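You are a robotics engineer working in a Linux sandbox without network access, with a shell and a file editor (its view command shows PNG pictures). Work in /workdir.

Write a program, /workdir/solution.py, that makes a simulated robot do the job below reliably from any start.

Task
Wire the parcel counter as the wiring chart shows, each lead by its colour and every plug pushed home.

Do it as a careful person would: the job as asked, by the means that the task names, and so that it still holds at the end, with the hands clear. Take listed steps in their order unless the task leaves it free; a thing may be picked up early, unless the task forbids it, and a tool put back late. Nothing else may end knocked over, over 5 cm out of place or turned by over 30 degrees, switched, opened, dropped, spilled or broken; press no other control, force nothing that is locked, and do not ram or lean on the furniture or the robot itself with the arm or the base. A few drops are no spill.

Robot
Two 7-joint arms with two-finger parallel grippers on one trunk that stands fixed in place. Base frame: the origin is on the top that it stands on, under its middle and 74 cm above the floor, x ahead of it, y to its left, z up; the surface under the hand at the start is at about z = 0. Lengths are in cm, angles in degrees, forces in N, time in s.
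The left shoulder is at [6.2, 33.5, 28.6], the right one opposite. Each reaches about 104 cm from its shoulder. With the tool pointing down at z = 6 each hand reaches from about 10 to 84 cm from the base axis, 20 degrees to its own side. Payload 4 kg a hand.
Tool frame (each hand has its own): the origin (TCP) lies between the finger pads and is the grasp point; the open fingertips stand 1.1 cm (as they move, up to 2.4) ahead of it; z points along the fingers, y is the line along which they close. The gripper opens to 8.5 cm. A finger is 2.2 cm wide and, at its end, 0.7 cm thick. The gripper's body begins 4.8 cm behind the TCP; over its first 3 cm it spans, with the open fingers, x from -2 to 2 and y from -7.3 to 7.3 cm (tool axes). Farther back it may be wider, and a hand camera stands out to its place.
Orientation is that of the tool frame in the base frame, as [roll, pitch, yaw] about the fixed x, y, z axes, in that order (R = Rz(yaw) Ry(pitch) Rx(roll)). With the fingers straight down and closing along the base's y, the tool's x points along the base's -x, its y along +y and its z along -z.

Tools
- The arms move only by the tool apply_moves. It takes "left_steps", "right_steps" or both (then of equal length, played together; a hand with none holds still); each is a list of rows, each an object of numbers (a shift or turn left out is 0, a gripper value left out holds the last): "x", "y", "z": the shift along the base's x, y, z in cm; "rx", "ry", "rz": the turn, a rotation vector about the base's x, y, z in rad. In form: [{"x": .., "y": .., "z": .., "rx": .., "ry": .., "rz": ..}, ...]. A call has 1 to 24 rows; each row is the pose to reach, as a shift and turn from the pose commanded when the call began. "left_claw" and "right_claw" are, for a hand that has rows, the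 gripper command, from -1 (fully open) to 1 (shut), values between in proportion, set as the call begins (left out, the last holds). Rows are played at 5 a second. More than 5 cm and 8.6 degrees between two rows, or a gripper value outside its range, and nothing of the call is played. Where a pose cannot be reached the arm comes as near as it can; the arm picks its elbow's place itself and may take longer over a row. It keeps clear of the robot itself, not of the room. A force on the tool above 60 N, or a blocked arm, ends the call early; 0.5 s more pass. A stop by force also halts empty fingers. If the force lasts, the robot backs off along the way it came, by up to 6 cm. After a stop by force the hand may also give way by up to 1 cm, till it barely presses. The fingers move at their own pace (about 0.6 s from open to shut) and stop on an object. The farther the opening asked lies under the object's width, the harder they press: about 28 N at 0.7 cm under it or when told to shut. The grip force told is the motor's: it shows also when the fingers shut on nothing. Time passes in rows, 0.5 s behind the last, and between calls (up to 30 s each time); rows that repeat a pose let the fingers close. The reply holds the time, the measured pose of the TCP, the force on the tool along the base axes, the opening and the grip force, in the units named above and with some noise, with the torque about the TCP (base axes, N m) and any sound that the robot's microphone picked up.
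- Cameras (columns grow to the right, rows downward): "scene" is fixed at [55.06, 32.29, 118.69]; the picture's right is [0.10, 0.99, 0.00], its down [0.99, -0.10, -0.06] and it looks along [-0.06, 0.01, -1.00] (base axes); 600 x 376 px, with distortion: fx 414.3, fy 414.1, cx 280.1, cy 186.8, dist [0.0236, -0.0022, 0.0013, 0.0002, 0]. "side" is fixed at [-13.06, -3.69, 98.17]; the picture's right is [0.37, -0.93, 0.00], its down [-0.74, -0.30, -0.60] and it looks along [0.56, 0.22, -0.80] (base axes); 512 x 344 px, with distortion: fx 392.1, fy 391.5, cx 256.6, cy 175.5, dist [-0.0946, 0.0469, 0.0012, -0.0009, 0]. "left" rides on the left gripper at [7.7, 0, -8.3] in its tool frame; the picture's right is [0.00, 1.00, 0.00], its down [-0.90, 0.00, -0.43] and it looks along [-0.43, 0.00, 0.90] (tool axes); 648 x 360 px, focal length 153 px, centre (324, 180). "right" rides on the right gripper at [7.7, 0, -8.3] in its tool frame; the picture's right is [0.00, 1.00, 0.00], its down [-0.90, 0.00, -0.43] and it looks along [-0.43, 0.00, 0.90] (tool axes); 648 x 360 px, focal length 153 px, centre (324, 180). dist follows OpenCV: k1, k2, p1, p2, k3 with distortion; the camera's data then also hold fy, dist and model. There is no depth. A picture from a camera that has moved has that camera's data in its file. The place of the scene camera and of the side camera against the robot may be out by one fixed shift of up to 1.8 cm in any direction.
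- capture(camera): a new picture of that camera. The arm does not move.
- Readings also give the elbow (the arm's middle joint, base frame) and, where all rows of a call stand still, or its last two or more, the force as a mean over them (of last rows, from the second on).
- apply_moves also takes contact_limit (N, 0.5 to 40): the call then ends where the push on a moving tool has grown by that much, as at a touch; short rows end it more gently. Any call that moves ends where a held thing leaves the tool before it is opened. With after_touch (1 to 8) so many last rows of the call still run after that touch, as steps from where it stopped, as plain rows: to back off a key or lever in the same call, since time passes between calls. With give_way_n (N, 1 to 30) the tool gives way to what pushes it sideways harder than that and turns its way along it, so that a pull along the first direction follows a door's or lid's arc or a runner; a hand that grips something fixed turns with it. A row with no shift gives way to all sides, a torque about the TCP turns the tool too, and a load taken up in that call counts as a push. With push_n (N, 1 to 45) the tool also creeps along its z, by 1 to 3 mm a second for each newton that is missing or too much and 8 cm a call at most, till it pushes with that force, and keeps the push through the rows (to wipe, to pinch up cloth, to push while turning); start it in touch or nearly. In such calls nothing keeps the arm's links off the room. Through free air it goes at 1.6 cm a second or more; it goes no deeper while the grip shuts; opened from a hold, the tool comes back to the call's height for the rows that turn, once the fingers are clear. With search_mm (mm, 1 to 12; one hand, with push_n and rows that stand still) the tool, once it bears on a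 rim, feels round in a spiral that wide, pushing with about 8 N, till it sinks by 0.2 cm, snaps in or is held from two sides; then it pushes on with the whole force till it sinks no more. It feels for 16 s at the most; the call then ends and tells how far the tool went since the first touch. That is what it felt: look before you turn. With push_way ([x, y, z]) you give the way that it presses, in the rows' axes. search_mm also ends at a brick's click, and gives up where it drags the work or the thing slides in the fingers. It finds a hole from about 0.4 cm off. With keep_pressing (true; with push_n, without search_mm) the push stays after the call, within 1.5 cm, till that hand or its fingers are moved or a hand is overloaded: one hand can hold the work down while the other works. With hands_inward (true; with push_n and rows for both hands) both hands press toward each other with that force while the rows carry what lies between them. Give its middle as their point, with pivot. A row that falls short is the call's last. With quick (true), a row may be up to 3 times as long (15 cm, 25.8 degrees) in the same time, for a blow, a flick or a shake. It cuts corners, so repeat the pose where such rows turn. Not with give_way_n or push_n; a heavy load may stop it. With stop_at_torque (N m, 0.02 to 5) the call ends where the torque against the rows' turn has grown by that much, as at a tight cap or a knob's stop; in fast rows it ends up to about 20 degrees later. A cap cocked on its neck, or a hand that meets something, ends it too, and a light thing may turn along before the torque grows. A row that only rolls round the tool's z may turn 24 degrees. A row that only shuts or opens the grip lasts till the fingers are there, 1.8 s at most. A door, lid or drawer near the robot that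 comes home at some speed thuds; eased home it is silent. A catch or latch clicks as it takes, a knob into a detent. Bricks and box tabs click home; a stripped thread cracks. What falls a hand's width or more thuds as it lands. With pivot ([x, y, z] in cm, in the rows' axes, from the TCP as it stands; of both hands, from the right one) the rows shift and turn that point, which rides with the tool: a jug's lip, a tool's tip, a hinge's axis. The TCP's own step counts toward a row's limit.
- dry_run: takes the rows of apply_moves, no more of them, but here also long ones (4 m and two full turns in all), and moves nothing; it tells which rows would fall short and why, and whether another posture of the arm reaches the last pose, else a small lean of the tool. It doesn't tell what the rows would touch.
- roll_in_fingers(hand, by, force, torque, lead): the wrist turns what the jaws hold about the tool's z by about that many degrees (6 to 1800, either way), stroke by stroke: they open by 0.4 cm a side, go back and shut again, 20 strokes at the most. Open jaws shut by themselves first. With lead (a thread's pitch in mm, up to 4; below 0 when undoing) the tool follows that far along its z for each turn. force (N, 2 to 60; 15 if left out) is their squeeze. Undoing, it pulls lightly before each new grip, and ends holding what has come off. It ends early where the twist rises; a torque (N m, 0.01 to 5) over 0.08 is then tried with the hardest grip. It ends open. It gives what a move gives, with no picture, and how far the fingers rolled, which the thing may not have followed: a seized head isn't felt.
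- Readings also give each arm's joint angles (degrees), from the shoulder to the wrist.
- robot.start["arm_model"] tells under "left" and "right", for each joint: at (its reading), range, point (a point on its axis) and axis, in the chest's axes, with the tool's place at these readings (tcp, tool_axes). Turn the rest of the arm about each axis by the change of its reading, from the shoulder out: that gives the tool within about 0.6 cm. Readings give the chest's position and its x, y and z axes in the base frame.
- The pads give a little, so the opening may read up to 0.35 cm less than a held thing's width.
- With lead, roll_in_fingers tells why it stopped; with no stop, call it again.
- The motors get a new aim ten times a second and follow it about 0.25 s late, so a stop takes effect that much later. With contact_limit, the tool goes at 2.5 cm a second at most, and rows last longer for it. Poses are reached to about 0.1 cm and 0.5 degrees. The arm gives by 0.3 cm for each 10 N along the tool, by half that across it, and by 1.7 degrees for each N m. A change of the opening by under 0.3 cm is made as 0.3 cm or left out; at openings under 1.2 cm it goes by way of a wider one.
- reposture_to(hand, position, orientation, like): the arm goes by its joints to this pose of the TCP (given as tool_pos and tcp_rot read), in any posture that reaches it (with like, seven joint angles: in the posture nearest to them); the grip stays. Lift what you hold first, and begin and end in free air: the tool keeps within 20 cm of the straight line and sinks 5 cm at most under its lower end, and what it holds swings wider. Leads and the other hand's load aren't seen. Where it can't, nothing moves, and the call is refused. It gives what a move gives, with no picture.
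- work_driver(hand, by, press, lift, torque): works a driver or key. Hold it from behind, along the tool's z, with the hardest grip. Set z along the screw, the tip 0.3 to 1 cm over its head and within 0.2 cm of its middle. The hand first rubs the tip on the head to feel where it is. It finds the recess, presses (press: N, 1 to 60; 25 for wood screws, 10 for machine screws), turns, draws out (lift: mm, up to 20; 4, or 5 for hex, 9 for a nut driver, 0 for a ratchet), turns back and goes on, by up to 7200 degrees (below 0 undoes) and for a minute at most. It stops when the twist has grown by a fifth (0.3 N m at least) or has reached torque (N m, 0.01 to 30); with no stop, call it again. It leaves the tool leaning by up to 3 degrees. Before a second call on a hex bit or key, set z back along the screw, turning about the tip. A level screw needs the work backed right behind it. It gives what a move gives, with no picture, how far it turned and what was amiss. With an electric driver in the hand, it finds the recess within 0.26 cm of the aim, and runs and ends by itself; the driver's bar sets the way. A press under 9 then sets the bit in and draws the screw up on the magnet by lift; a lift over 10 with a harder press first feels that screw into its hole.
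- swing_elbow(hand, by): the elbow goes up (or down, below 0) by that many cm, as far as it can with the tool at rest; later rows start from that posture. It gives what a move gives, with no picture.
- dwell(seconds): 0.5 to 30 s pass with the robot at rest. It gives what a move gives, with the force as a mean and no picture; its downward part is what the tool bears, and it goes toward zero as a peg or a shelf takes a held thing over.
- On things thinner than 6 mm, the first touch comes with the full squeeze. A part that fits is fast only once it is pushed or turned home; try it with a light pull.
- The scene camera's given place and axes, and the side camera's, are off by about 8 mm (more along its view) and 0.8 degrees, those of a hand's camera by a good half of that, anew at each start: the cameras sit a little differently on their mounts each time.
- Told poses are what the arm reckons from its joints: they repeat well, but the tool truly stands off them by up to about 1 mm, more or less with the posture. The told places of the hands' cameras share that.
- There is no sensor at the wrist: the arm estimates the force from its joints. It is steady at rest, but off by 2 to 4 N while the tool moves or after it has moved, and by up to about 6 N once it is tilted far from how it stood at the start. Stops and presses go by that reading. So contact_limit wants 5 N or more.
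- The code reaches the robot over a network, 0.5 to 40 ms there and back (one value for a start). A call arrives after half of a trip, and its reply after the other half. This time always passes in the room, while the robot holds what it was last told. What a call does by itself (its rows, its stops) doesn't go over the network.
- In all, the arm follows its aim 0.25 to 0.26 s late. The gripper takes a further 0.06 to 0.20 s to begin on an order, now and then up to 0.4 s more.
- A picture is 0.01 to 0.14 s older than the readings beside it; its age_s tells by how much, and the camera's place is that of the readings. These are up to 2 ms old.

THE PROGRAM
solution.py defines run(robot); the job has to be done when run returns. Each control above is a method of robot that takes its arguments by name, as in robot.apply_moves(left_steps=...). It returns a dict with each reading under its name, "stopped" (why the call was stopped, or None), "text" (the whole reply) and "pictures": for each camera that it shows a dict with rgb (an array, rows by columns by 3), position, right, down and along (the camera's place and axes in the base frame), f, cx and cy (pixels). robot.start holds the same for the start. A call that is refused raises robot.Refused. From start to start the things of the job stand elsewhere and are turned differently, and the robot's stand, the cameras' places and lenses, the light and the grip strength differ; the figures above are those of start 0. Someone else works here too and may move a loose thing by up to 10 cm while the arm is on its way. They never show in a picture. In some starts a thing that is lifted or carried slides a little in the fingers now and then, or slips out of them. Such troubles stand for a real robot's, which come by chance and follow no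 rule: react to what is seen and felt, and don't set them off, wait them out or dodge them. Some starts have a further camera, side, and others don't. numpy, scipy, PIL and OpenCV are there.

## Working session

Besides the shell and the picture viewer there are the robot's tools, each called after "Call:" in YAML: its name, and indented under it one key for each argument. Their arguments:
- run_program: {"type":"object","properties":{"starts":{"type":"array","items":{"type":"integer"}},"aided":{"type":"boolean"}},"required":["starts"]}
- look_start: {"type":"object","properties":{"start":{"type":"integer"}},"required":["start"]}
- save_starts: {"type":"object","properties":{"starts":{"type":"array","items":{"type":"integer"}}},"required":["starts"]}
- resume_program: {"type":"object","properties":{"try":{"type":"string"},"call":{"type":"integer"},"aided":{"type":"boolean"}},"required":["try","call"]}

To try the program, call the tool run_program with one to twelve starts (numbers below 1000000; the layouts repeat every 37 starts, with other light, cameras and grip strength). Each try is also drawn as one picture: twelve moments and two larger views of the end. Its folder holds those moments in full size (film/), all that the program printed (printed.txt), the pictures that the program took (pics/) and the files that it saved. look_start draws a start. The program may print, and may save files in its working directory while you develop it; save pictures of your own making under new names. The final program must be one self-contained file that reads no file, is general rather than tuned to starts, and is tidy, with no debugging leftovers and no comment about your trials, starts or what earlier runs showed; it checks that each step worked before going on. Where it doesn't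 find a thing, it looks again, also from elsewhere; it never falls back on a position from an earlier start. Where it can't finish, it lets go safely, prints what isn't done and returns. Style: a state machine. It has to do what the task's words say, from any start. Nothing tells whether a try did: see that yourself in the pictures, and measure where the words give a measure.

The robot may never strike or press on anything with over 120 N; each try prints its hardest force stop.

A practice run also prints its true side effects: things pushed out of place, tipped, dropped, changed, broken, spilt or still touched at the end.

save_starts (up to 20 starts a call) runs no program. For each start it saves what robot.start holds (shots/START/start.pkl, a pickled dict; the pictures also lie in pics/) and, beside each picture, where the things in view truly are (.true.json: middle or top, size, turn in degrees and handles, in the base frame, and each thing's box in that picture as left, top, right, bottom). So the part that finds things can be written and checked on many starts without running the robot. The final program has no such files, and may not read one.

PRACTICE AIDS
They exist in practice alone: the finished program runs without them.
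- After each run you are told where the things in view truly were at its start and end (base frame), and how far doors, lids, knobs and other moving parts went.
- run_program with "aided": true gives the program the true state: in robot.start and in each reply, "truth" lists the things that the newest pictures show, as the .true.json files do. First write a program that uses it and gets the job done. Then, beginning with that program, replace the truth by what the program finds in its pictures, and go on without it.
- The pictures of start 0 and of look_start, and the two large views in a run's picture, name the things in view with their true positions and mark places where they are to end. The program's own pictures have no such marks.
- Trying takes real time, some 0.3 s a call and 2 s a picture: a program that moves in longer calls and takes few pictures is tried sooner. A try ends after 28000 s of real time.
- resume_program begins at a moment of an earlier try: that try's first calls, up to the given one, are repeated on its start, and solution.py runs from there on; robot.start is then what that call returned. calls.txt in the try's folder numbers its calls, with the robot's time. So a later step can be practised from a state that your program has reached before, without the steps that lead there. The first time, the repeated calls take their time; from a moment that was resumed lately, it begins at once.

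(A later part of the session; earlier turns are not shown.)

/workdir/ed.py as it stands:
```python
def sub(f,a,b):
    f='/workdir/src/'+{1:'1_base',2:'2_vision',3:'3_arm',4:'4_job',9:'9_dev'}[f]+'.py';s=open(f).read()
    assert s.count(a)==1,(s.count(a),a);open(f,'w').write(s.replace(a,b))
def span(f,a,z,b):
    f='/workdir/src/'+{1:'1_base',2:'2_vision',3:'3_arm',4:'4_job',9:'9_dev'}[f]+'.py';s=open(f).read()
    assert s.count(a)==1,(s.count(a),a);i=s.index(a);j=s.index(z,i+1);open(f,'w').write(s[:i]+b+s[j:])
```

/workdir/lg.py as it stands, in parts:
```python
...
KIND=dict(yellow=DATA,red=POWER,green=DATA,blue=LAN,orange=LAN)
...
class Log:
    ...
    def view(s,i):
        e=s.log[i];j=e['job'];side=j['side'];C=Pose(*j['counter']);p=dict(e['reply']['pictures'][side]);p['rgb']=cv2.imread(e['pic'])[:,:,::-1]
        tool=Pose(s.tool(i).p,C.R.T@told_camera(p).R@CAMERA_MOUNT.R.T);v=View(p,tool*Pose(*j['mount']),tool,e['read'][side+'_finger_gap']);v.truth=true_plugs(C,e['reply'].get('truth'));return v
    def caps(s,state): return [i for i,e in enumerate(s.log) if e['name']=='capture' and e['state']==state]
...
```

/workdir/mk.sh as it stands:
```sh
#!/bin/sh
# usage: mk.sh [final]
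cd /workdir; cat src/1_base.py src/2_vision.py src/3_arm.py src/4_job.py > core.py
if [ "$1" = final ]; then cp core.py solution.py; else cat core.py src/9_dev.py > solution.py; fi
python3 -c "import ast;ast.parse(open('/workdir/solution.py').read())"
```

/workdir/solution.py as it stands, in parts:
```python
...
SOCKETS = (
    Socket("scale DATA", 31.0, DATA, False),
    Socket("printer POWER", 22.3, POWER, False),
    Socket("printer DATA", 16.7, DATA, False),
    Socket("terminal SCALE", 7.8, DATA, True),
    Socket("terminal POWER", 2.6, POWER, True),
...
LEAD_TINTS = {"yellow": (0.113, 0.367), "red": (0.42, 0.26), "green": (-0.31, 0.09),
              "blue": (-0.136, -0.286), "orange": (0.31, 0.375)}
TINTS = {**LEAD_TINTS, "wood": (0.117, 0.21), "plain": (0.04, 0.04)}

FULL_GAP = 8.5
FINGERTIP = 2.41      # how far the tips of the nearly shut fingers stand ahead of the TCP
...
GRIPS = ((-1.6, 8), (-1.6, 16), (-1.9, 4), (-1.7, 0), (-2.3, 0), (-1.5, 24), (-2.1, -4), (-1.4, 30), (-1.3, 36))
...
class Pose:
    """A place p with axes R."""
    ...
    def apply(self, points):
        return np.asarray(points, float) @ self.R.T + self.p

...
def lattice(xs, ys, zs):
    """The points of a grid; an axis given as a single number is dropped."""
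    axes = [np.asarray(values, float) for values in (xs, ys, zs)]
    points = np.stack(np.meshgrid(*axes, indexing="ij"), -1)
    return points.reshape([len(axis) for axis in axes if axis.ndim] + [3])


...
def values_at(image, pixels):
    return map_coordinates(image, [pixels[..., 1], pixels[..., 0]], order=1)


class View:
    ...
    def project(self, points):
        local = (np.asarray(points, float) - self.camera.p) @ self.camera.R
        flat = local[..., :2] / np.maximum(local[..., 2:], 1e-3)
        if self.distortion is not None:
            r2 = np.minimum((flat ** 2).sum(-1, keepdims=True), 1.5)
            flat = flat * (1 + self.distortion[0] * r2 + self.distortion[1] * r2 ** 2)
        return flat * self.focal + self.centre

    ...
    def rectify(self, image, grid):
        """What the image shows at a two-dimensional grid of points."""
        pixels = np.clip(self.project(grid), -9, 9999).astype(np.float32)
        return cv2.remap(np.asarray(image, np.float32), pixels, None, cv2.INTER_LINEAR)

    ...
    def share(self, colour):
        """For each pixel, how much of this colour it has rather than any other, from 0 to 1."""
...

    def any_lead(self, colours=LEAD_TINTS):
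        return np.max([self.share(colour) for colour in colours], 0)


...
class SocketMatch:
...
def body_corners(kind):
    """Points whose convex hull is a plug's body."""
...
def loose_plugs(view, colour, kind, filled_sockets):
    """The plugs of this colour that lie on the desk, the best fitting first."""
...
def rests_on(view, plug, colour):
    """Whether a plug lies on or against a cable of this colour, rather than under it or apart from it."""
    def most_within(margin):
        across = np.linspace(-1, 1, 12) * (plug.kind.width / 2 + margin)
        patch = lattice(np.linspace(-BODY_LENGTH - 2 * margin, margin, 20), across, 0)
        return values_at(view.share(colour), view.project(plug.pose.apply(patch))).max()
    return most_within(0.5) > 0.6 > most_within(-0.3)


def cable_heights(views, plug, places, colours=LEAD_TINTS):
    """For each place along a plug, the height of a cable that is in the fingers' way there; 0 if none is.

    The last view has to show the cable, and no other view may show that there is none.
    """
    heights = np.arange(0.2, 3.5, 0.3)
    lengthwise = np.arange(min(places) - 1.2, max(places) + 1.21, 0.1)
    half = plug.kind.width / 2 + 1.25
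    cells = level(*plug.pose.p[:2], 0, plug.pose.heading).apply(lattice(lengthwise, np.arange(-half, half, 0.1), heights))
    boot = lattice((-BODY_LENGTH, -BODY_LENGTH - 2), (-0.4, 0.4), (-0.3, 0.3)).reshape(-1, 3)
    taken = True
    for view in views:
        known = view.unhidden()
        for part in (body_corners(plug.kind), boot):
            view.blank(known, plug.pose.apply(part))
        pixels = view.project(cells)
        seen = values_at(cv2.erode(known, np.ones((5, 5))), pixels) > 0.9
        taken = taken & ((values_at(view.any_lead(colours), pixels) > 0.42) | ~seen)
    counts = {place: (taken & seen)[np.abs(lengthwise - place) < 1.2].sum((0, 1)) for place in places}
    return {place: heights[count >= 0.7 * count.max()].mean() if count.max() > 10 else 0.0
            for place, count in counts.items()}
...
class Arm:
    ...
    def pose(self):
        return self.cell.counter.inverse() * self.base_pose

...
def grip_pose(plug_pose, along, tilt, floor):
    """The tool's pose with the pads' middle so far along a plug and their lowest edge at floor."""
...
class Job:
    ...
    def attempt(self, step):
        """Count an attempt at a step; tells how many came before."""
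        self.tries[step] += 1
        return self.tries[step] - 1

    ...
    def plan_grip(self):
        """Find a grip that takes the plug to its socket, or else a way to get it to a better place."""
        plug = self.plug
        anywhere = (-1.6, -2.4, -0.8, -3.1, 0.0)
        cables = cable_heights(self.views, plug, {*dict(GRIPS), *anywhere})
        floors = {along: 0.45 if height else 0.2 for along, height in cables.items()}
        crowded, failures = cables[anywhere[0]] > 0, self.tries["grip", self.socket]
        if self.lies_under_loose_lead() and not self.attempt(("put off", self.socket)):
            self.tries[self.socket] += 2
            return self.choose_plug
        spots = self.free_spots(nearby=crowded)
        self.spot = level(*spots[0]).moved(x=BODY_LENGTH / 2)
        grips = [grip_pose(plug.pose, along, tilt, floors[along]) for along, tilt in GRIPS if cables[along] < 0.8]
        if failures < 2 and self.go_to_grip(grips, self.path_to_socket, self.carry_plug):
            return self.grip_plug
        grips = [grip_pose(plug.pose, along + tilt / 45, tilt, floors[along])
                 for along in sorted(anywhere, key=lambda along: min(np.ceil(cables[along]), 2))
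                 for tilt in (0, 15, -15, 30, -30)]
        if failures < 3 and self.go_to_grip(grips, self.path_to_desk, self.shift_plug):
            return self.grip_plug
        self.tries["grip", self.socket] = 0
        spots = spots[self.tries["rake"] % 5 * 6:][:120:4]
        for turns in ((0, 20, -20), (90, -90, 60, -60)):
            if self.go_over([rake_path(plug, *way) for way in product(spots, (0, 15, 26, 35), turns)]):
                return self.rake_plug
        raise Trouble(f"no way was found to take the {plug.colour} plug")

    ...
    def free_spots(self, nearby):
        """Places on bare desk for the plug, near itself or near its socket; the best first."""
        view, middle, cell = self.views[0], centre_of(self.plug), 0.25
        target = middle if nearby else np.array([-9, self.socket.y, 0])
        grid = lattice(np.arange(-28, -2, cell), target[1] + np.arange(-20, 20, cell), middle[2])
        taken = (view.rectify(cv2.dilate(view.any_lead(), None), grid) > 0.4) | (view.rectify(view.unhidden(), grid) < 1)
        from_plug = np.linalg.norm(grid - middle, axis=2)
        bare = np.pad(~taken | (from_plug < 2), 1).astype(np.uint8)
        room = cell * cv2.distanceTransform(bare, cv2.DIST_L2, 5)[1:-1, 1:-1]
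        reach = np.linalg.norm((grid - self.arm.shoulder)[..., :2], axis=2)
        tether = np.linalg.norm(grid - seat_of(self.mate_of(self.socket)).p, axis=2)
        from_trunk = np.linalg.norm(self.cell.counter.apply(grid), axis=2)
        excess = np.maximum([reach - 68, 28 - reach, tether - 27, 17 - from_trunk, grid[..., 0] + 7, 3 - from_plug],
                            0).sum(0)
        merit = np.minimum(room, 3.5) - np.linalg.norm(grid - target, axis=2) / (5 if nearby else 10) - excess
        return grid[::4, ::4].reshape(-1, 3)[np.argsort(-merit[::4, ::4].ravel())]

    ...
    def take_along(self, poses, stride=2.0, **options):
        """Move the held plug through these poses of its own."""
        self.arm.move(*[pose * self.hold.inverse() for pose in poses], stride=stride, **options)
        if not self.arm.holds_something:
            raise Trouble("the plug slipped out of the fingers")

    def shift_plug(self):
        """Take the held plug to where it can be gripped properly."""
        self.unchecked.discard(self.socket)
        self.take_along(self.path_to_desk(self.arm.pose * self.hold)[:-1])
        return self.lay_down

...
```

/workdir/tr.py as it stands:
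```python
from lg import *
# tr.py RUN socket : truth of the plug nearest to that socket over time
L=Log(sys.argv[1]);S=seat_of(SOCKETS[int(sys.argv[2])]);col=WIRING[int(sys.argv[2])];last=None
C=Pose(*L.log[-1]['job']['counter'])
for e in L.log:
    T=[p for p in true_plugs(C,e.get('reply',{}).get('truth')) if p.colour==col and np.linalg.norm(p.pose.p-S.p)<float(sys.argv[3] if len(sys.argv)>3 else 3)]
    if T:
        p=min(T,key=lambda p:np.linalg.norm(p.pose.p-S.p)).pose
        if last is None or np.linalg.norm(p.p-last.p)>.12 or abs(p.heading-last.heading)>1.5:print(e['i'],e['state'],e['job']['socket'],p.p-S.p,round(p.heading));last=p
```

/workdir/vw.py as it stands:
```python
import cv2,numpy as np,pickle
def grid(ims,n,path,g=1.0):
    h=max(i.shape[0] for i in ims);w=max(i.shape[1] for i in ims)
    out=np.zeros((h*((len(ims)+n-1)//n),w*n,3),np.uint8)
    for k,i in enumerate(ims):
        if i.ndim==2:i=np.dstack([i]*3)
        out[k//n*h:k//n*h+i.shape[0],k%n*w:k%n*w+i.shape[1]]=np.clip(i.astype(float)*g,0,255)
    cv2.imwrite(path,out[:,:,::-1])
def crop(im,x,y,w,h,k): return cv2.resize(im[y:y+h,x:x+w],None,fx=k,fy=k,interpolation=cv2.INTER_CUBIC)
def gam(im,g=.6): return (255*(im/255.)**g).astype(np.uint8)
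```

View /workdir/v/a.png

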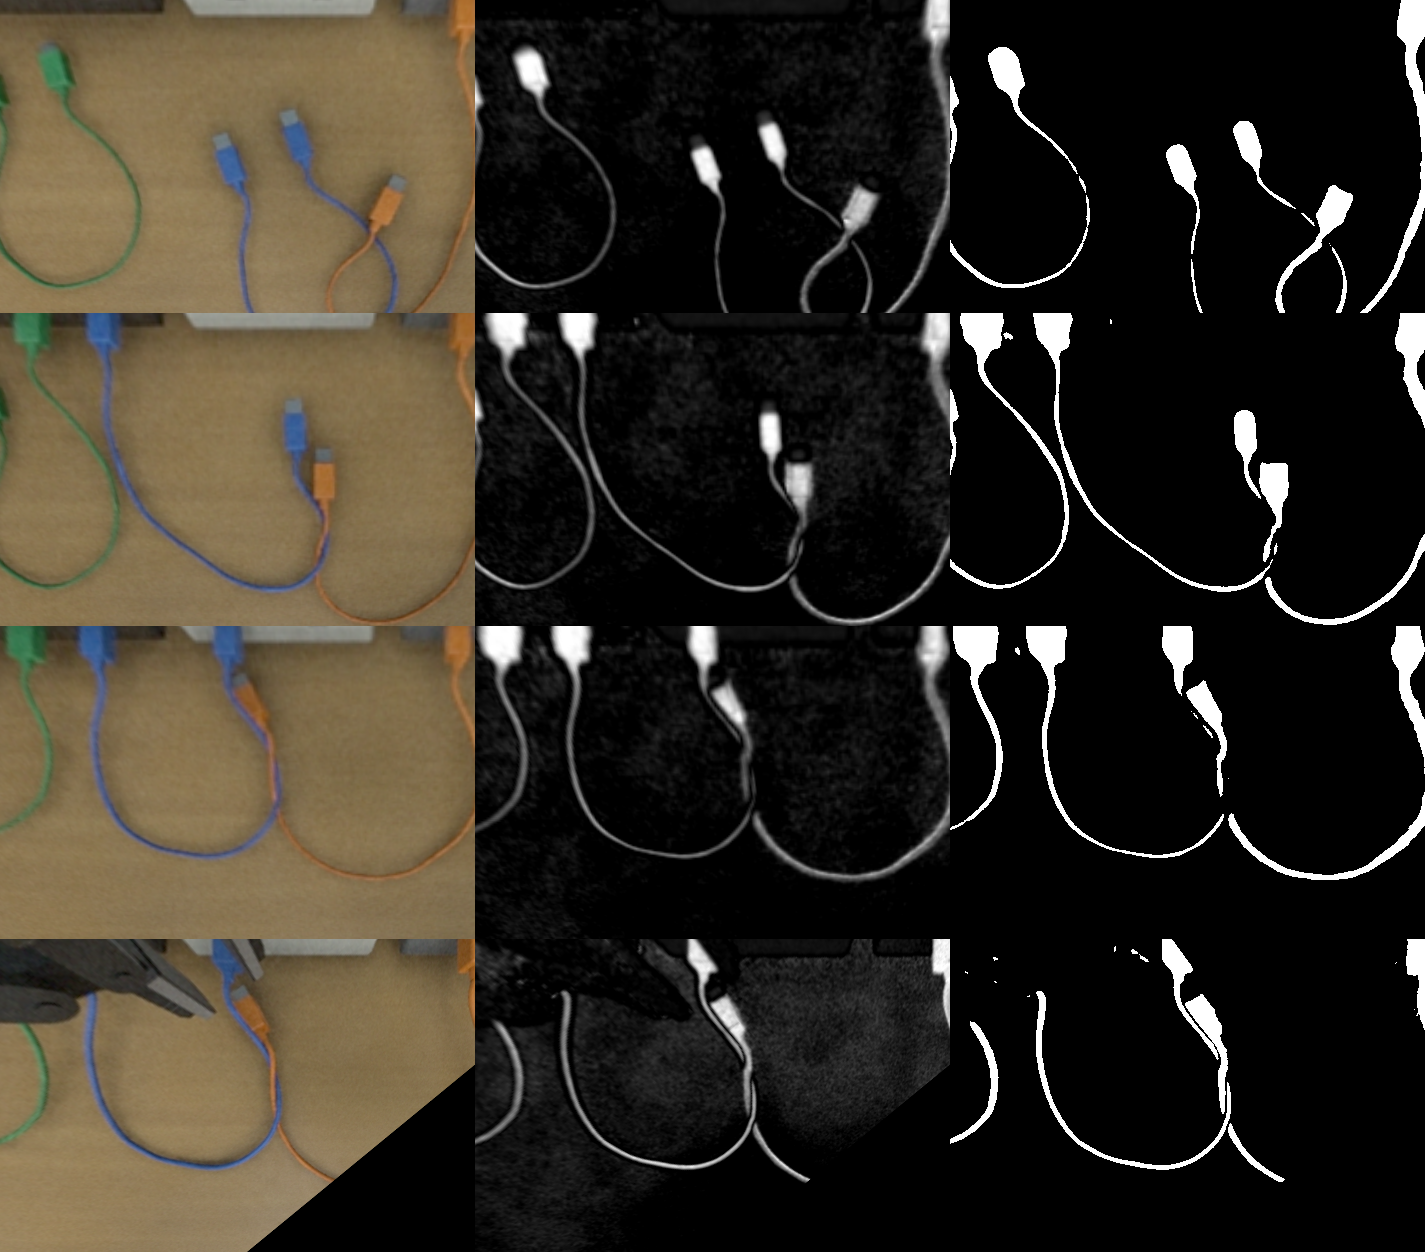

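```bash
cd /workdir && python3 - <<'EOF'
from ed import *
sub(1,'''"plain": (0.04, 0.04)}
''','''"plain": (0.04, 0.04)}
CABLE_SHARES = {"yellow": 0.45, "red": 0.4, "green": 0.22, "blue": 0.2, "orange": 0.5}    # a thin cable has so much
''')
sub(2,'''    def any_lead(self, colours=LEAD_TINTS):
        return np.max([self.share(colour) for colour in colours], 0)''','''    def leads(self, colours=LEAD_TINTS):
        """Over 1 where the picture shows a lead of one of these colours."""
        return np.max([self.share(colour) / CABLE_SHARES[colour] for colour in colours], 0)''')
sub(2,"(values_at(view.any_lead(colours), pixels) > 0.42)","(values_at(view.leads(colours), pixels) > 1)")
sub(2,"return values_at(view.share(colour), view.project(plug.pose.apply(patch))).max()","return values_at(view.leads([colour]), view.project(plug.pose.apply(patch))).max()")
sub(2,"2 * margin, margin, 20)","2 * margin, -0.3, 20)")
sub(2,"most_within(0.5) > 0.6 > most_within(-0.3)","most_within(0.7) > 1.2 > most_within(-0.3)")
sub(2,"for part in (body_corners(plug.kind), boot):","for part in (body_corners(plug.kind), boot, nose):")
sub(2,"    taken = True\n","    nose = lattice((0, plug.kind.nose), *np.outer(plug.kind.hole, (-0.5, 0.5)))\n    taken = True\n")
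sub(2,"(-0.4, 0.4), (-0.3, 0.3)).reshape(-1, 3)","(-0.4, 0.4), (-0.3, 0.3))")
sub(4,"(view.rectify(cv2.dilate(view.any_lead(), None), grid) > 0.4)","(view.rectify(cv2.dilate(view.leads(), None), grid) > 1)")
sub(4,'''        grips = [grip_pose(plug.pose, along, tilt, floors[along]) for along, tilt in GRIPS if cables[along] < 0.8]
''','''        grips = [grip_pose(plug.pose, along, tilt, floors[along]) for along, tilt in GRIPS
                 if cables[along] < 0.8 or self.tries["shift", self.socket] >= 2]
''')
sub(4,'''        self.unchecked.discard(self.socket)
        self.take_along(self.path_to_desk''','''        self.attempt(("shift", self.socket))
        self.unchecked.discard(self.socket)
        self.take_along(self.path_to_desk''')
EOF
./mk.sh
cat > rs.py <<'EOF'
# rs.py RUN i : build solution.py that resumes the job before log entry i (a state reached from next_step)
from lg import *
import os
L=Log(sys.argv[1]);i=int(sys.argv[2]);j=L.log[i]['job'];os.system('./mk.sh')
l=lambda x:[np.asarray(a).tolist() for a in x]
open('solution.py','a').write(f'''
def _RESUME(job):
    job.cell.counter=Pose(*{l(j['counter'])});job.surveyed=True;job.wiring=dict(zip(SOCKETS,{WIRING}))
    for a,m in zip(job.cell.arms,{[m and l(m) for m in j['mounts']]}):
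        if m:a.mount,a.calibrated=Pose(*m),True
        if a.side=={j['side']!r}:job.arm=a
    job.filled={{SOCKETS[k]:0.03 for k in {j['filled']}}};job.snapped=set(job.filled);job.audited=False
    job.locate_counter=job.next_step
    {sys.argv[3] if len(sys.argv)>3 else ''}
''')
print(''.join(open(L.dir+'/calls.txt').readlines()[i-2:i+2]),[e['name'] for e in L.log[i-2:i+2]])
EOF
python3 rs.py 010_2 361; head -3 runs/010_start2/calls.txt; python3 - <<'EOF'
from lg import *
for r in ('010_2','010_14','010_18','010_23','008_5','008_34'):
    L=Log(r);o=[]
    for i in L.caps('choose_plug'):
        v=L.view(i);f=[SOCKETS[k] for k in L.log[i]['job']['filled']]
        for c,k in KIND.items():
            for p in loose_plugs(v,c,k,f):
                o+=['%d:%s@%.0f/%s'%(i,c[0],p.pose.p[1],d[0]) for d in KIND if d!=c and rests_on(v,p,d)]
    print(r,*o);o=[]
    for i in L.caps('inspect_plug'):
        j=L.log[i]['job'];k=j['socket'];vs=[L.view(max(c for c in L.caps('choose_plug') if c<i)),L.view(i)]
        for p in loose_plugs(vs[1],WIRING[k],SOCKETS[k].kind,[SOCKETS[k] for k in j['filled']]):
            if np.linalg.norm(p.pose.p-j['plug'][0])<3:
                h=cable_heights(vs,p,(0,-.8,-1.6,-2.4,-3.1))
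                if any(h.values()):o.append('%d:%d %s'%(i,k,np.array(list(h.values())).round(1)))
    print('    ',*o)
EOF
```

```text
360 439.7 s apply_moves
361 439.7 s capture
362 440.0 s capture
363 440.2 s dry_run
 ['apply_moves', 'capture', 'capture', 'dry_run']
1 2.6 s dry_run
2 2.8 s dry_run
3 2.9 s dry_run
010_2 48:o@-29/b 73:o@-29/b 105:o@-29/b 127:o@-24/b 145:o@-18/b 173:r@20/g 195:r@20/g 204:r@20/g 221:r@26/o 306:o@-17/b 332:o@-24/b
     130:7 [0.  0.  0.  0.  0.5] 148:8 [2.9 3.2 0.  0.  0. ] 198:4 [0.  0.  1.7 1.8 2. ] 207:4 [0.  0.  1.7 1.7 2. ] 309:8 [2.9 3.2 2.2 0.4 1. ] 335:8 [0.5 0.  0.  0.  0. ]
010_14 45:g@7/r 68:g@7/r 86:g@7/o 104:g@7/o 161:g@7/y
     182:2 [0.  0.  0.  3.2 3.2] 219:0 [0.  0.  0.  0.  1.2]
010_18
    
010_23
    
008_5
     242:3 [0.6 0.5 1.1 1.2 1.8] 246:3 [1.2 0.5 0.9 1.1 1.8]
008_34 95:r@17/g 99:r@17/g 127:r@17/g 162:r@18/g 177:r@18/g
     97:7 [0.  0.  0.  0.2 0.2] 179:4 [0.  0.  0.  0.4 0.6] 239:3 [2.9 3.2 0.  0.  0. ] 243:3 [3.  3.2 0.  0.  0. ]
```

Call:
resume_program:
  try: "010_start2"
  call: 361
  aided: true

```text
start 2: the program ran to its end; ended at 537 s after 136 calls; force stops 0; side effects: none; picture: runs/011_start2/film.png
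truly, at the start (base frame, cm): yellow lead middle [51.9, 62.8, 0.3]; yellow plug middle [62.4, 60.0, 0.6], turned -120.0 degrees; yellow plug middle [59.6, 55.1, 0.6], turned -120.0 degrees; red lead middle [59.0, 55.1, 0.3]; red plug middle [69.9, 51.5, 0.7], turned -122.0 degrees; red plug middle [66.9, 46.8, 0.7], turned -122.0 degrees; green lead middle [45.5, 36.9, 0.3]; green plug middle [56.0, 34.3, 0.6], turned -119.0 degrees; green plug middle [53.3, 29.4, 0.6], turned -119.0 degrees; blue lead middle [27.4, 26.9, 0.4]; blue plug middle [38.2, 24.8, 0.7], turned -116.0 degrees; blue plug middle [35.8, 19.8, 0.7], turned -116.0 degrees; orange lead middle [19.1, 26.2, 0.3]; orange plug middle [26.8, 18.4, 0.7], turned -150.0 degrees; orange plug middle [21.9, 15.6, 0.7], turned -150.0 degrees
truly, at the end (base frame, cm): yellow lead middle [63.4, 48.0, 1.6]; yellow plug middle [79.2, 50.8, 3.1], turned -134.0 degrees; yellow plug middle [62.9, 34.4, 3.0], turned -135.0 degrees; red lead middle [60.2, 46.1, 1.5]; red plug middle [73.2, 44.6, 3.0], turned -135.0 degrees; red plug middle [59.2, 30.7, 3.0], turned -135.0 degrees; green lead middle [55.2, 40.7, 1.2]; green plug middle [69.2, 40.7, 3.0], turned -135.0 degrees; green plug middle [55.6, 27.1, 3.0], turned -135.0 degrees; blue lead middle [41.2, 22.4, 1.6]; blue plug middle [52.0, 23.2, 3.0], turned -135.0 degrees; blue plug middle [45.3, 16.5, 3.0], turned -135.0 degrees; orange lead middle [29.9, 15.9, 1.1]; orange plug middle [40.7, 12.0, 3.0], turned -135.0 degrees; orange plug middle [33.5, 4.7, 3.0], turned -135.0 degrees
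10 notes; [136] Every plug is home. (179 s real)
```

```bash
cd /workdir && python3 lg.py 011; python3 lg.py 011 0 110 | grep -v "choose_plug\|captu" | cut -c1-190; python3 tr.py 011 7; python3 tr.py 011 8
```

```text
== 011
[16] No loose orange plug was found for router WAN.
[22,36] The plug of router WAN is not home.
[30,44] No snap at router WAN.
[60,74] The plug of router LAN is not home.
[68,82] No snap at router LAN.
[136] Every plug is home.
17 l check_socket 8 apply {'left_steps': 3, 'left_claw': 0.41} [ -1.86 -23.7   10.48] h-0 F [1. 1. 2.] 2.51   
20 l check_socket 8 apply {'left_steps': 2, 'left_claw': 0.41} [ -4.4  -23.66   9.01] h-0 F [2. 1. 0.] 2.51   
23 l grip_in_socket 8 apply {'left_steps': 2} [ -1.83 -23.72   8.71] h-0 F [-0. -1. -0.] 2.51   
24 l grip_plug 8 apply {'left_steps': 8, 'contact_limit': 9} [ -1.87 -23.74   4.68] h-0 F [ 1. -1. -1.] 2.51   
25 l grip_plug 8 apply {'left_steps': 4, 'left_claw': 1.0} [ -1.87 -23.74   4.69] h-0 F [ 1. -1. -0.] 1.6   
27 l push_plug 8 apply {'left_steps': 4, 'contact_limit': 30.0} [ -1.85 -23.72   4.72] h-0 F [-11.  -3.   5.] 1.6   
28 l push_plug 8 apply {'left_steps': 4, 'contact_limit': 17.77} [ -1.82 -23.72   4.71] h-0 F [-21.  -3.   9.] 1.6   
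29 l push_plug 8 apply {'left_steps': 3, 'contact_limit': 7.47} [ -1.67 -23.72   4.6 ] h-0 F [ 1. -1. -1.] 1.6 stopped in row 3 (left hand): the force on the tool changed by as much as was a
30 l let_go 8 apply {'left_steps': 4, 'left_claw': 0.41} [ -1.67 -23.72   4.6 ] h-0 F [ 1. -0. -1.] 2.47   
31 l let_go 8 apply {'left_steps': 6} [ -1.72 -23.79  10.16] h-0 F [ 1.  0. -3.] 2.47   
34 l check_socket 8 apply {'left_steps': 2, 'left_claw': 0.41} [ -4.4  -23.67   9.01] h-0 F [ 2. -0. -2.] 2.47   
37 l grip_in_socket 8 apply {'left_steps': 2} [ -1.94 -23.79   8.73] h-0 F [ 0.  1. -1.] 2.47   
38 l grip_plug 8 apply {'left_steps': 8, 'contact_limit': 9} [ -1.97 -23.83   4.71] h-0 F [ 1.  0. -0.] 2.47   
39 l grip_plug 8 apply {'left_steps': 4, 'left_claw': 1.0} [ -1.98 -23.76   4.71] h-0 F [ 0.  2. -0.] 1.6   
41 l push_plug 8 apply {'left_steps': 4, 'contact_limit': 30.0} [ -1.95 -23.74   4.73] h-0 F [-12.   0.   5.] 1.6   
42 l push_plug 8 apply {'left_steps': 4, 'contact_limit': 16.92} [ -1.92 -23.74   4.78] h-0 F [-22.  -1.   9.] 1.6   
43 l push_plug 8 apply {'left_steps': 3, 'contact_limit': 6.76} [ -1.81 -23.75   4.68] h-0 F [-1.  1. -1.] 1.6 stopped in row 3 (left hand): the force on the tool changed by as much as was a
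44 l let_go 8 apply {'left_steps': 4, 'left_claw': 0.41} [ -1.81 -23.75   4.68] h-0 F [-0.  1. -1.] 2.51   
45 l let_go 8 apply {'left_steps': 6} [ -1.87 -23.75  10.18] h-0 F [ 2.  0. -1.] 2.51   
48 l check_socket 9 apply {'left_steps': 4, 'left_claw': 0.41} [ -1.89 -34.03  10.46] h-0 F [1. 0. 1.] 2.47   
52 l check_socket 8 apply {'left_steps': 4, 'left_claw': 0.41} [ -1.95 -23.6   10.47] h-0 F [-1. -3. -0.] 2.47   
55 l check_socket 7 apply {'left_steps': 3, 'left_claw': 0.41} [ -1.94 -17.32  10.48] h-0 F [ 1.  2. -0.] 2.47   
58 l check_socket 7 apply {'left_steps': 2, 'left_claw': 0.41} [ -4.44 -17.29   9.  ] h-0 F [ 0. -0.  0.] 2.47   
61 l grip_in_socket 7 apply {'left_steps': 2} [ -2.12 -17.66   8.72] h6 F [-0.  1.  1.] 2.47   
62 l grip_plug 7 apply {'left_steps': 8, 'contact_limit': 9} [ -2.15 -17.67   4.77] h6 F [-0. -0. -0.] 2.47   
63 l grip_plug 7 apply {'left_steps': 4, 'left_claw': 1.0} [ -2.17 -17.64   4.77] h6 F [-0.  1.  0.] 1.6   
65 l push_plug 7 apply {'left_steps': 6, 'contact_limit': 30.0} [ -1.84 -17.32   4.79] h-0 F [-11.  -0.   4.] 1.6   
66 l push_plug 7 apply {'left_steps': 4, 'contact_limit': 18.93} [ -1.82 -17.32   4.81] h-0 F [-22.  -2.   9.] 1.6   
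67 l push_plug 7 apply {'left_steps': 3, 'contact_limit': 8.64} [ -1.67 -17.31   4.69] h-0 F [-29.  -2.  10.] 1.6   
68 l let_go 7 apply {'left_steps': 4, 'left_claw': 0.41} [ -1.71 -17.3    4.68] h0 F [ 0.  1. -1.] 2.51   
69 l let_go 7 apply {'left_steps': 6} [ -1.78 -17.28  10.15] h0 F [ 3. -0. -1.] 2.51   
72 l check_socket 7 apply {'left_steps': 2, 'left_claw': 0.41} [ -4.43 -17.33   9.02] h-0 F [ 2.  0. -1.] 2.51   
75 l grip_in_socket 7 apply {'left_steps': 2} [ -1.84 -17.31   8.76] h-0 F [-1.  0. -1.] 2.51   
76 l grip_plug 7 apply {'left_steps': 9, 'contact_limit': 9} [ -1.85 -17.3    4.72] h-0 F [-0.  0.  1.] 2.51   
77 l grip_plug 7 apply {'left_steps': 4, 'left_claw': 1.0} [ -1.88 -17.34   4.77] h-0 F [-2. -2.  2.] 1.6   
79 l push_plug 7 apply {'left_steps': 4, 'contact_limit': 30.0} [ -1.86 -17.33   4.78] h-0 F [-11.  -3.   5.] 1.6   
80 l push_plug 7 apply {'left_steps': 4, 'contact_limit': 18.18} [ -1.82 -17.32   4.79] h-0 F [-21.  -3.   9.] 1.6   
81 l push_plug 7 apply {'left_steps': 3, 'contact_limit': 8.02} [ -1.7  -17.3    4.71] h-0 F [-2. -0.  1.] 1.6 stopped in row 3 (left hand): the force on the tool changed by as much as was a
82 l let_go 7 apply {'left_steps': 4, 'left_claw': 0.41} [ -1.7  -17.3    4.71] h-0 F [-1.  1.  0.] 2.51   
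83 l let_go 7 apply {'left_steps': 6} [ -1.75 -17.34  10.24] h-0 F [ 1.  0. -2.] 2.51   
86 l check_socket 6 apply {'left_steps': 4, 'left_claw': 0.41} [-1.93 -7.78 10.51] h-0 F [ 1. -1.  1.] 2.51   
89 l check_socket 5 apply {'left_steps': 3, 'left_claw': 0.36} [-1.92 -2.6  10.51] h-0 F [-0.  0.  1.] 2.81   
92 l check_socket 4 apply {'left_steps': 3, 'left_claw': 0.48} [-1.92  2.65 10.52] h-0 F [ 0. -2.  0.] 2.2   
95 l check_socket 3 apply {'left_steps': 3, 'left_claw': 0.36} [-1.91  7.79 10.51] h-0 F [ 0.  1. -0.] 2.7   
98 l check_socket 2 apply {'left_steps': 4, 'left_claw': 0.36} [-1.93 16.7  10.48] h-0 F [ 2. -0.  1.] 2.7   
101 l check_socket 1 apply {'left_steps': 3, 'left_claw': 0.48} [-1.9  22.29 10.5 ] h-0 F [ 0. -0. -0.] 2.2   
104 l check_socket 0 apply {'left_steps': 4, 'left_claw': 0.36} [-2.52 31.03 10.42] h0 F [ 1. -2.  1.] 2.7   
108 l check_socket 1 apply {'left_steps': 4, 'left_claw': 0.48} [-1.94 22.3  10.56] h0 F [ 2.  1. -1.] 2.2   
0 choose_plug None [-0.28 -0.08 -0.  ] 8
65 push_plug 7 [ 0.08 -0.03 -0.  ] 0
0 choose_plug None [ 0.08  0.   -0.  ] 0
```

```bash
cd /workdir && ./mk.sh && python3 mock.py 23 33 20 34| cut -c1-700
```

```text
23 [62. 31.] -45 {'dry': 74, 'move': 147, 'pic': 79, 'rep': 33} t328 cpu7 sv5 | L:inspec9 o0 e1.00* | L:choose9 o0 e1.00* | L:go_ove8 o2 e1.00* | L:choose8 o0 e1.00* | L:go_ove7 o0 e1.00* | L:go_ove3 o5 e1.00* | raked | L:choose3 o0 e1.00* | L:go_ove0 o1 e1.00 | raked | L:go_ove0 o6 e0.74 | Every plug is home.
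33 [58. 29.] -46 {'dry': 61, 'move': 138, 'pic': 77, 'rep': 21} t284 cpu5 sv5 | L:go_ove8 o2 e0.99* | L:choose8 o0 e1.00* | L:go_ove9 o2 e1.00 | L:choose9 o0 e1.00* | L:go_ove0 o3 e1.00* | raked | L:choose0 o0 e0.99* | L:go_ove0 o1 e0.78 | Every plug is home.
20 [60. 32.] -44 {'dry': 63, 'move': 127, 'pic': 75, 'rep': 2} t228 cpu4 sv5 | L:go_ove7 o0 e1.00* | L:go_ove9 o2 e0.89 | L:go_ove0 o5 e0.15 | Every plug is home.
34 [41.  1.] 0 {'dry': 84, 'move': 163, 'pic': 89, 'rep': 12} t318 cpu6 sv6 | R:go_ove9 o2 e1.00* | R:go_ove9 o3 e0.88 | R:go_ove8 o6 e0.77* | R:go_ove7 o3 e1.00 | R:go_ove6 o2 e0.97 | R:park6 o0 e1.00* | L:go_ove3 o2 e1.00 | L:go_ove1 o3 e0.71 | L:go_ove0 o3 e0.11 | R:check_8 o0 e1.00* | R:check_9 o0 e1.00* | Every plug is home.
```

Call:
run_program:
  starts: [60,39,40,46,61,66,68,52]
  aided: true

```text
start 60: the program ran to its end; ended at 382 s after 328 calls; force stops 0; side effects: none; picture: runs/012_start60/film.png
truly, at the start (base frame, cm): yellow lead middle [80.1, 71.9, 0.3]; yellow plug middle [86.5, 63.2, 0.6], turned -159.0 degrees; yellow plug middle [81.3, 61.2, 0.6], turned -159.0 degrees; red lead middle [68.5, 57.9, 0.3]; red plug middle [76.6, 50.7, 0.7], turned -147.0 degrees; red plug middle [71.9, 47.6, 0.7], turned -146.0 degrees; green lead middle [52.1, 50.0, 0.3]; green plug middle [61.6, 44.8, 0.6], turned -133.0 degrees; green plug middle [57.7, 40.8, 0.6], turned -133.0 degrees; blue lead middle [42.3, 34.5, 0.3]; blue plug middle [48.4, 25.4, 0.7], turned -161.0 degrees; blue plug middle [43.1, 23.6, 0.7], turned -161.0 degrees; orange lead middle [21.2, 18.1, 0.3]; orange plug middle [32.2, 18.6, 0.7], turned -102.0 degrees; orange plug middle [31.0, 13.2, 0.7], turned -102.0 degrees
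truly, at the end (base frame, cm): yellow lead middle [67.9, 52.8, 1.4]; yellow plug middle [82.8, 54.4, 3.0], turned -135.0 degrees; yellow plug middle [66.5, 38.0, 3.0], turned -136.0 degrees; red lead middle [62.9, 48.3, 1.3]; red plug middle [76.7, 48.2, 3.0], turned -135.0 degrees; red plug middle [62.8, 34.3, 3.0], turned -135.0 degrees; green lead middle [58.7, 44.3, 1.2]; green plug middle [72.7, 44.2, 3.0], turned -135.0 degrees; green plug middle [59.1, 30.6, 3.0], turned -135.0 degrees; blue lead middle [44.9, 31.1, 1.3]; blue plug middle [55.5, 26.8, 3.0], turned -135.0 degrees; blue plug middle [48.8, 20.0, 3.0], turned -135.0 degrees; orange lead middle [33.0, 19.2, 1.3]; orange plug middle [44.3, 15.5, 3.0], turned -135.0 degrees; orange plug middle [37.0, 8.2, 3.0], turned -135.0 degrees
2 notes; [328] Every plug is home. (526 s real)

start 39: the program ran to its end; ended at 594 s after 558 calls; force stops 0; side effects: none; picture: runs/012_start39/film.png
truly, at the start (base frame, cm): yellow lead middle [51.9, 62.8, 0.3]; yellow plug middle [62.4, 60.0, 0.6], turned -120.0 degrees; yellow plug middle [59.6, 55.1, 0.6], turned -120.0 degrees; red lead middle [59.0, 55.1, 0.3]; red plug middle [69.9, 51.5, 0.7], turned -122.0 degrees; red plug middle [66.9, 46.8, 0.7], turned -122.0 degrees; green lead middle [45.5, 36.9, 0.3]; green plug middle [56.0, 34.3, 0.6], turned -119.0 degrees; green plug middle [53.3, 29.4, 0.6], turned -119.0 degrees; blue lead middle [27.4, 26.9, 0.4]; blue plug middle [38.2, 24.8, 0.7], turned -116.0 degrees; blue plug middle [35.8, 19.8, 0.7], turned -116.0 degrees; orange lead middle [19.1, 26.2, 0.3]; orange plug middle [26.8, 18.4, 0.7], turned -150.0 degrees; orange plug middle [21.9, 15.6, 0.7],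 turned -150.0 degrees
truly, at the end (base frame, cm): yellow lead middle [63.4, 47.9, 1.4]; yellow plug middle [79.3, 50.8, 2.9], turned -135.0 degrees; yellow plug middle [62.9, 34.4, 3.0], turned -135.0 degrees; red lead middle [60.2, 46.1, 1.5]; red plug middle [73.2, 44.6, 3.0], turned -135.0 degrees; red plug middle [59.2, 30.7, 3.0], turned -135.0 degrees; green lead middle [55.3, 40.8, 1.2]; green plug middle [69.2, 40.7, 3.0], turned -135.0 degrees; green plug middle [55.6, 27.1, 3.0], turned -135.0 degrees; blue lead middle [41.2, 26.4, 2.0]; blue plug middle [52.0, 23.2, 3.0], turned -135.0 degrees; blue plug middle [45.3, 16.5, 3.0], turned -135.0 degrees; orange lead middle [29.5, 19.5, 1.0]; orange plug middle [39.7, 20.3, 1.1], turned -130.0 degrees; orange plug middle [33.5, 4.7, 3.0], turned -135.0 degrees
26 notes; [558] Not done, no plug is home in: router WAN (876 s real)

start 40: the program ran to its end; ended at 454 s after 447 calls; force stops 0; side effects: none; picture: runs/012_start40/film.png
truly, at the start (base frame, cm): yellow lead middle [67.3, 67.7, 0.3]; yellow plug middle [76.3, 61.8, 0.6], turned -138.0 degrees; yellow plug middle [72.2, 58.1, 0.6], turned -138.0 degrees; red lead middle [57.5, 52.0, 0.3]; red plug middle [67.4, 47.7, 0.7], turned -128.0 degrees; red plug middle [63.9, 43.3, 0.7], turned -128.0 degrees; green lead middle [40.0, 36.0, 0.3]; green plug middle [50.6, 34.0, 0.6], turned -116.0 degrees; green plug middle [48.2, 28.9, 0.6], turned -116.0 degrees; blue lead middle [28.7, 22.6, 0.3]; blue plug middle [40.0, 20.1, 0.7], turned -114.0 degrees; blue plug middle [37.7, 15.0, 0.7], turned -114.0 degrees; orange lead middle [20.2, 26.7, 0.3]; orange plug middle [29.5, 20.8, 0.7], turned -137.0 degrees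; orange plug middle [25.4, 17.0, 0.7], turned -137.0 degrees
truly, at the end (base frame, cm): yellow lead middle [64.2, 49.1, 1.5]; yellow plug middle [79.3, 50.8, 3.0], turned -135.0 degrees; yellow plug middle [62.9, 34.4, 3.0], turned -135.0 degrees; red lead middle [58.9, 44.4, 1.2]; red plug middle [73.2, 44.6, 3.0], turned -135.0 degrees; red plug middle [59.2, 30.7, 3.0], turned -135.0 degrees; green lead middle [55.2, 40.8, 1.3]; green plug middle [69.1, 40.7, 2.9], turned -133.0 degrees; green plug middle [55.6, 27.1, 3.0], turned -135.0 degrees; blue lead middle [41.7, 26.6, 1.5]; blue plug middle [45.3, 16.5, 3.0], turned -135.0 degrees; blue plug middle [52.0, 23.2, 3.0], turned -135.0 degrees; orange lead middle [29.1, 14.8, 2.4]; orange plug middle [40.8, 12.0, 3.0], turned -135.0 degrees; orange plug middle [33.5, 4.7, 3.0], turned -135.0 degrees
8 notes; [447] Every plug is home. (612 s real)

start 46: the program ran to its end; ended at 259 s after 261 calls; force stops 0; side effects: none; picture: runs/012_start46/film.png
truly, at the start (base frame, cm): yellow lead middle [65.4, 55.3, 0.6]; yellow plug middle [76.6, 53.0, 0.6], turned -114.0 degrees; yellow plug middle [74.3, 47.9, 0.6], turned -114.0 degrees; red lead middle [61.1, 56.1, 0.3]; red plug middle [67.8, 47.5, 0.7], turned -157.0 degrees; red plug middle [62.6, 45.4, 0.7], turned -157.0 degrees; green lead middle [54.4, 50.9, 0.4]; green plug middle [59.0, 41.1, 0.6], turned -170.0 degrees; green plug middle [53.5, 40.1, 0.6], turned -169.0 degrees; blue lead middle [33.2, 32.3, 0.4]; blue plug middle [43.5, 28.7, 0.7], turned -121.0 degrees; blue plug middle [40.6, 24.1, 0.7], turned -125.0 degrees; orange lead middle [30.7, 25.0, 0.3]; orange plug middle [38.2, 17.0, 0.7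], turned -151.0 degrees; orange plug middle [33.2, 14.3, 0.7], turned -152.0 degrees
truly, at the end (base frame, cm): yellow lead middle [64.1, 49.7, 1.6]; yellow plug middle [79.3, 50.8, 3.0], turned -135.0 degrees; yellow plug middle [62.9, 34.4, 3.0], turned -135.0 degrees; red lead middle [59.1, 44.6, 1.3]; red plug middle [73.2, 44.6, 3.0], turned -135.0 degrees; red plug middle [59.2, 30.7, 3.0], turned -135.0 degrees; green lead middle [55.3, 40.9, 1.4]; green plug middle [69.2, 40.7, 3.0], turned -135.0 degrees; green plug middle [55.6, 27.1, 3.0], turned -135.0 degrees; blue lead middle [41.0, 27.2, 1.3]; blue plug middle [52.0, 23.2, 3.0], turned -135.0 degrees; blue plug middle [45.3, 16.5, 3.0], turned -135.0 degrees; orange lead middle [29.5, 15.7, 1.3]; orange plug middle [40.8, 12.0, 3.0], turned -135.0 degrees; orange plug middle [33.5, 4.7, 3.0], turned -135.0 degrees
1 notes; [261] Every plug is home. (426 s real)

start 61: the program ran to its end; ended at 364 s after 321 calls; force stops 0; side effects: none; picture: runs/012_start61/film.png
truly, at the start (base frame, cm): yellow lead middle [57.1, 53.5, 0.4]; yellow plug middle [67.8, 53.7, 0.6], turned -106.0 degrees; yellow plug middle [66.5, 47.9, 0.7], turned -104.0 degrees; red lead middle [55.3, 52.0, 0.4]; red plug middle [62.3, 43.7, 0.7], turned -156.0 degrees; red plug middle [57.1, 41.4, 0.7], turned -155.0 degrees; green lead middle [44.5, 38.9, 0.3]; green plug middle [53.1, 32.3, 0.6], turned -142.0 degrees; green plug middle [48.7, 28.9, 0.6], turned -142.0 degrees; blue lead middle [29.5, 30.0, 0.3]; blue plug middle [35.7, 20.9, 0.7], turned -160.0 degrees; blue plug middle [30.5, 19.0, 0.7], turned -160.0 degrees; orange lead middle [21.7, 19.0, 0.3]; orange plug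 middle [27.9, 9.9, 0.7], turned -161.0 degrees; orange plug middle [22.6, 8.0, 0.7], turned -161.0 degrees
truly, at the end (base frame, cm): yellow lead middle [59.9, 44.6, 1.3]; yellow plug middle [75.8, 47.3, 3.0], turned -135.0 degrees; yellow plug middle [59.4, 30.9, 3.0], turned -136.0 degrees; red lead middle [57.2, 42.3, 1.4]; red plug middle [69.6, 41.1, 3.0], turned -135.0 degrees; red plug middle [55.7, 27.2, 3.0], turned -135.0 degrees; green lead middle [51.9, 37.4, 1.4]; green plug middle [65.7, 37.2, 3.0], turned -135.0 degrees; green plug middle [52.0, 23.5, 3.0], turned -135.0 degrees; blue lead middle [37.9, 24.0, 1.3]; blue plug middle [48.5, 19.7, 3.0], turned -135.0 degrees; blue plug middle [41.7, 13.0, 3.0], turned -135.0 degrees; orange lead middle [25.9, 12.1, 1.3]; orange plug middle [37.2, 8.4, 3.0], turned -135.0 degrees; orange plug middle [29.9, 1.2, 3.0], turned -135.0 degrees
3 notes; [321] Every plug is home. (519 s real)

start 66: the program ran to its end; ended at 299 s after 292 calls; force stops 0; side effects: none; picture: runs/012_start66/film.png
truly, at the start (base frame, cm): yellow lead middle [62.4, 67.9, 0.3]; yellow plug middle [70.8, 61.0, 0.6], turned -144.0 degrees; yellow plug middle [66.2, 57.8, 0.6], turned -144.0 degrees; red lead middle [55.6, 56.5, 0.3]; red plug middle [64.7, 50.5, 0.7], turned -138.0 degrees; red plug middle [60.5, 46.8, 0.7], turned -138.0 degrees; green lead middle [43.7, 43.0, 0.3]; green plug middle [50.0, 34.2, 0.6], turned -159.0 degrees; green plug middle [44.7, 32.2, 0.6], turned -159.0 degrees; blue lead middle [31.9, 27.9, 0.3]; blue plug middle [42.4, 24.7, 0.7], turned -122.0 degrees; blue plug middle [39.5, 20.0, 0.7], turned -122.0 degrees; orange lead middle [23.4, 29.9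, 0.4]; orange plug middle [29.4, 20.7, 0.7], turned -162.0 degrees; orange plug middle [24.0, 19.0, 0.7], turned -162.0 degrees
truly, at the end (base frame, cm): yellow lead middle [64.2, 49.1, 1.5]; yellow plug middle [79.3, 50.8, 3.0], turned -135.0 degrees; yellow plug middle [62.9, 34.4, 3.0], turned -135.0 degrees; red lead middle [59.1, 44.6, 1.2]; red plug middle [73.2, 44.6, 3.0], turned -135.0 degrees; red plug middle [59.2, 30.7, 3.0], turned -135.0 degrees; green lead middle [55.5, 41.0, 1.4]; green plug middle [69.2, 40.7, 3.0], turned -135.0 degrees; green plug middle [55.5, 27.1, 3.0], turned -135.0 degrees; blue lead middle [41.0, 27.1, 1.3]; blue plug middle [52.0, 23.2, 3.0], turned -135.0 degrees; blue plug middle [45.3, 16.5, 3.0], turned -135.0 degrees; orange lead middle [29.5, 15.7, 1.3]; orange plug middle [40.8, 12.0, 3.0], turned -135.0 degrees; orange plug middle [33.5, 4.7, 3.0], turned -135.0 degrees
1 notes; [292] Every plug is home. (419 s real)

start 68: the program ran to its end; ended at 320 s after 293 calls; force stops 0; side effects: none; picture: runs/012_start68/film.png
truly, at the start (base frame, cm): yellow lead middle [57.7, 68.6, 0.4]; yellow plug middle [68.1, 64.8, 0.6], turned -123.0 degrees; yellow plug middle [64.7, 60.6, 0.6], turned -125.0 degrees; red lead middle [55.7, 57.1, 0.3]; red plug middle [64.6, 50.8, 0.7], turned -137.0 degrees; red plug middle [60.2, 47.4, 0.7], turned -141.0 degrees; green lead middle [49.3, 45.5, 0.3]; green plug middle [59.5, 41.7, 0.6], turned -126.0 degrees; green plug middle [56.2, 37.1, 0.6], turned -126.0 degrees; blue lead middle [27.6, 26.4, 0.3]; blue plug middle [38.1, 24.2, 0.7], turned -110.0 degrees; blue plug middle [36.1, 18.9, 0.7], turned -110.0 degrees; orange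 lead middle [17.7, 19.4, 0.3]; orange plug middle [28.6, 18.8, 0.7], turned -108.0 degrees; orange plug middle [26.9, 13.5, 0.7], turned -108.0 degrees
truly, at the end (base frame, cm): yellow lead middle [64.3, 49.2, 1.4]; yellow plug middle [79.3, 50.8, 3.0], turned -135.0 degrees; yellow plug middle [62.9, 34.4, 3.0], turned -135.0 degrees; red lead middle [59.1, 44.6, 1.3]; red plug middle [73.2, 44.6, 3.0], turned -135.0 degrees; red plug middle [59.2, 30.7, 3.0], turned -135.0 degrees; green lead middle [55.2, 40.8, 1.2]; green plug middle [69.2, 40.7, 2.9], turned -135.0 degrees; green plug middle [55.6, 27.1, 3.0], turned -135.0 degrees; blue lead middle [42.1, 28.2, 1.3]; blue plug middle [52.0, 23.2, 3.0], turned -135.0 degrees; blue plug middle [45.3, 16.5, 3.0], turned -135.0 degrees; orange lead middle [29.5, 15.6, 1.3]; orange plug middle [40.8, 12.0, 3.0], turned -135.0 degrees; orange plug middle [33.5, 4.7, 3.0], turned -135.0 degrees
3 notes; [293] Every plug is home. (433 s real)

start 52: the program ran to its end; ended at 347 s after 332 calls; force stops 0; side effects: none; picture: runs/012_start52/film.png
truly, at the start (base frame, cm): yellow lead middle [18.7, 34.2, 0.3]; yellow plug middle [29.5, 33.5, 0.6], turned -109.0 degrees; yellow plug middle [27.7, 28.2, 0.6], turned -109.0 degrees; red lead middle [25.2, 18.3, 0.3]; red plug middle [35.8, 20.9, 0.7], turned -91.0 degrees; red plug middle [35.6, 15.3, 0.7], turned -91.0 degrees; green lead middle [26.0, 2.1, 0.4]; green plug middle [32.8, 10.3, 0.6], turned -52.0 degrees; green plug middle [36.3, 6.0, 0.6], turned -55.0 degrees; blue lead middle [25.6, -9.2, 0.3]; blue plug middle [35.1, -4.6, 0.7], turned -83.0 degrees; blue plug middle [36.9, -10.1, 0.7], turned -80.0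 degrees; orange lead middle [26.8, -28.5, 0.3]; orange plug middle [37.1, -32.1, 0.7], turned -124.0 degrees; orange plug middle [34.0, -36.7, 0.7], turned -124.0 degrees
truly, at the end (base frame, cm): yellow lead middle [30.6, 20.3, 1.5]; yellow plug middle [40.1, 32.0, 3.0], turned -90.0 degrees; yellow plug middle [40.1, 8.8, 3.1], turned -91.0 degrees; red lead middle [30.3, 13.6, 1.2]; red plug middle [40.2, 23.3, 3.0], turned -90.0 degrees; red plug middle [40.2, 3.6, 3.0], turned -90.0 degrees; green lead middle [30.8, 5.9, 1.3]; green plug middle [40.2, 17.7, 3.0], turned -90.0 degrees; green plug middle [40.1, -1.6, 3.0], turned -90.0 degrees; blue lead middle [30.0, -10.5, 1.3]; blue plug middle [40.3, -6.8, 3.0], turned -90.0 degrees; blue plug middle [40.4, -16.3, 3.0], turned -90.0 degrees; orange lead middle [29.8, -27.6, 1.3]; orange plug middle [40.4, -22.7, 3.0], turned -90.0 degrees; orange plug middle [40.4, -33.0, 3.0], turned -90.0 degrees
3 notes; [332] Every plug is home. (473 s real)
```

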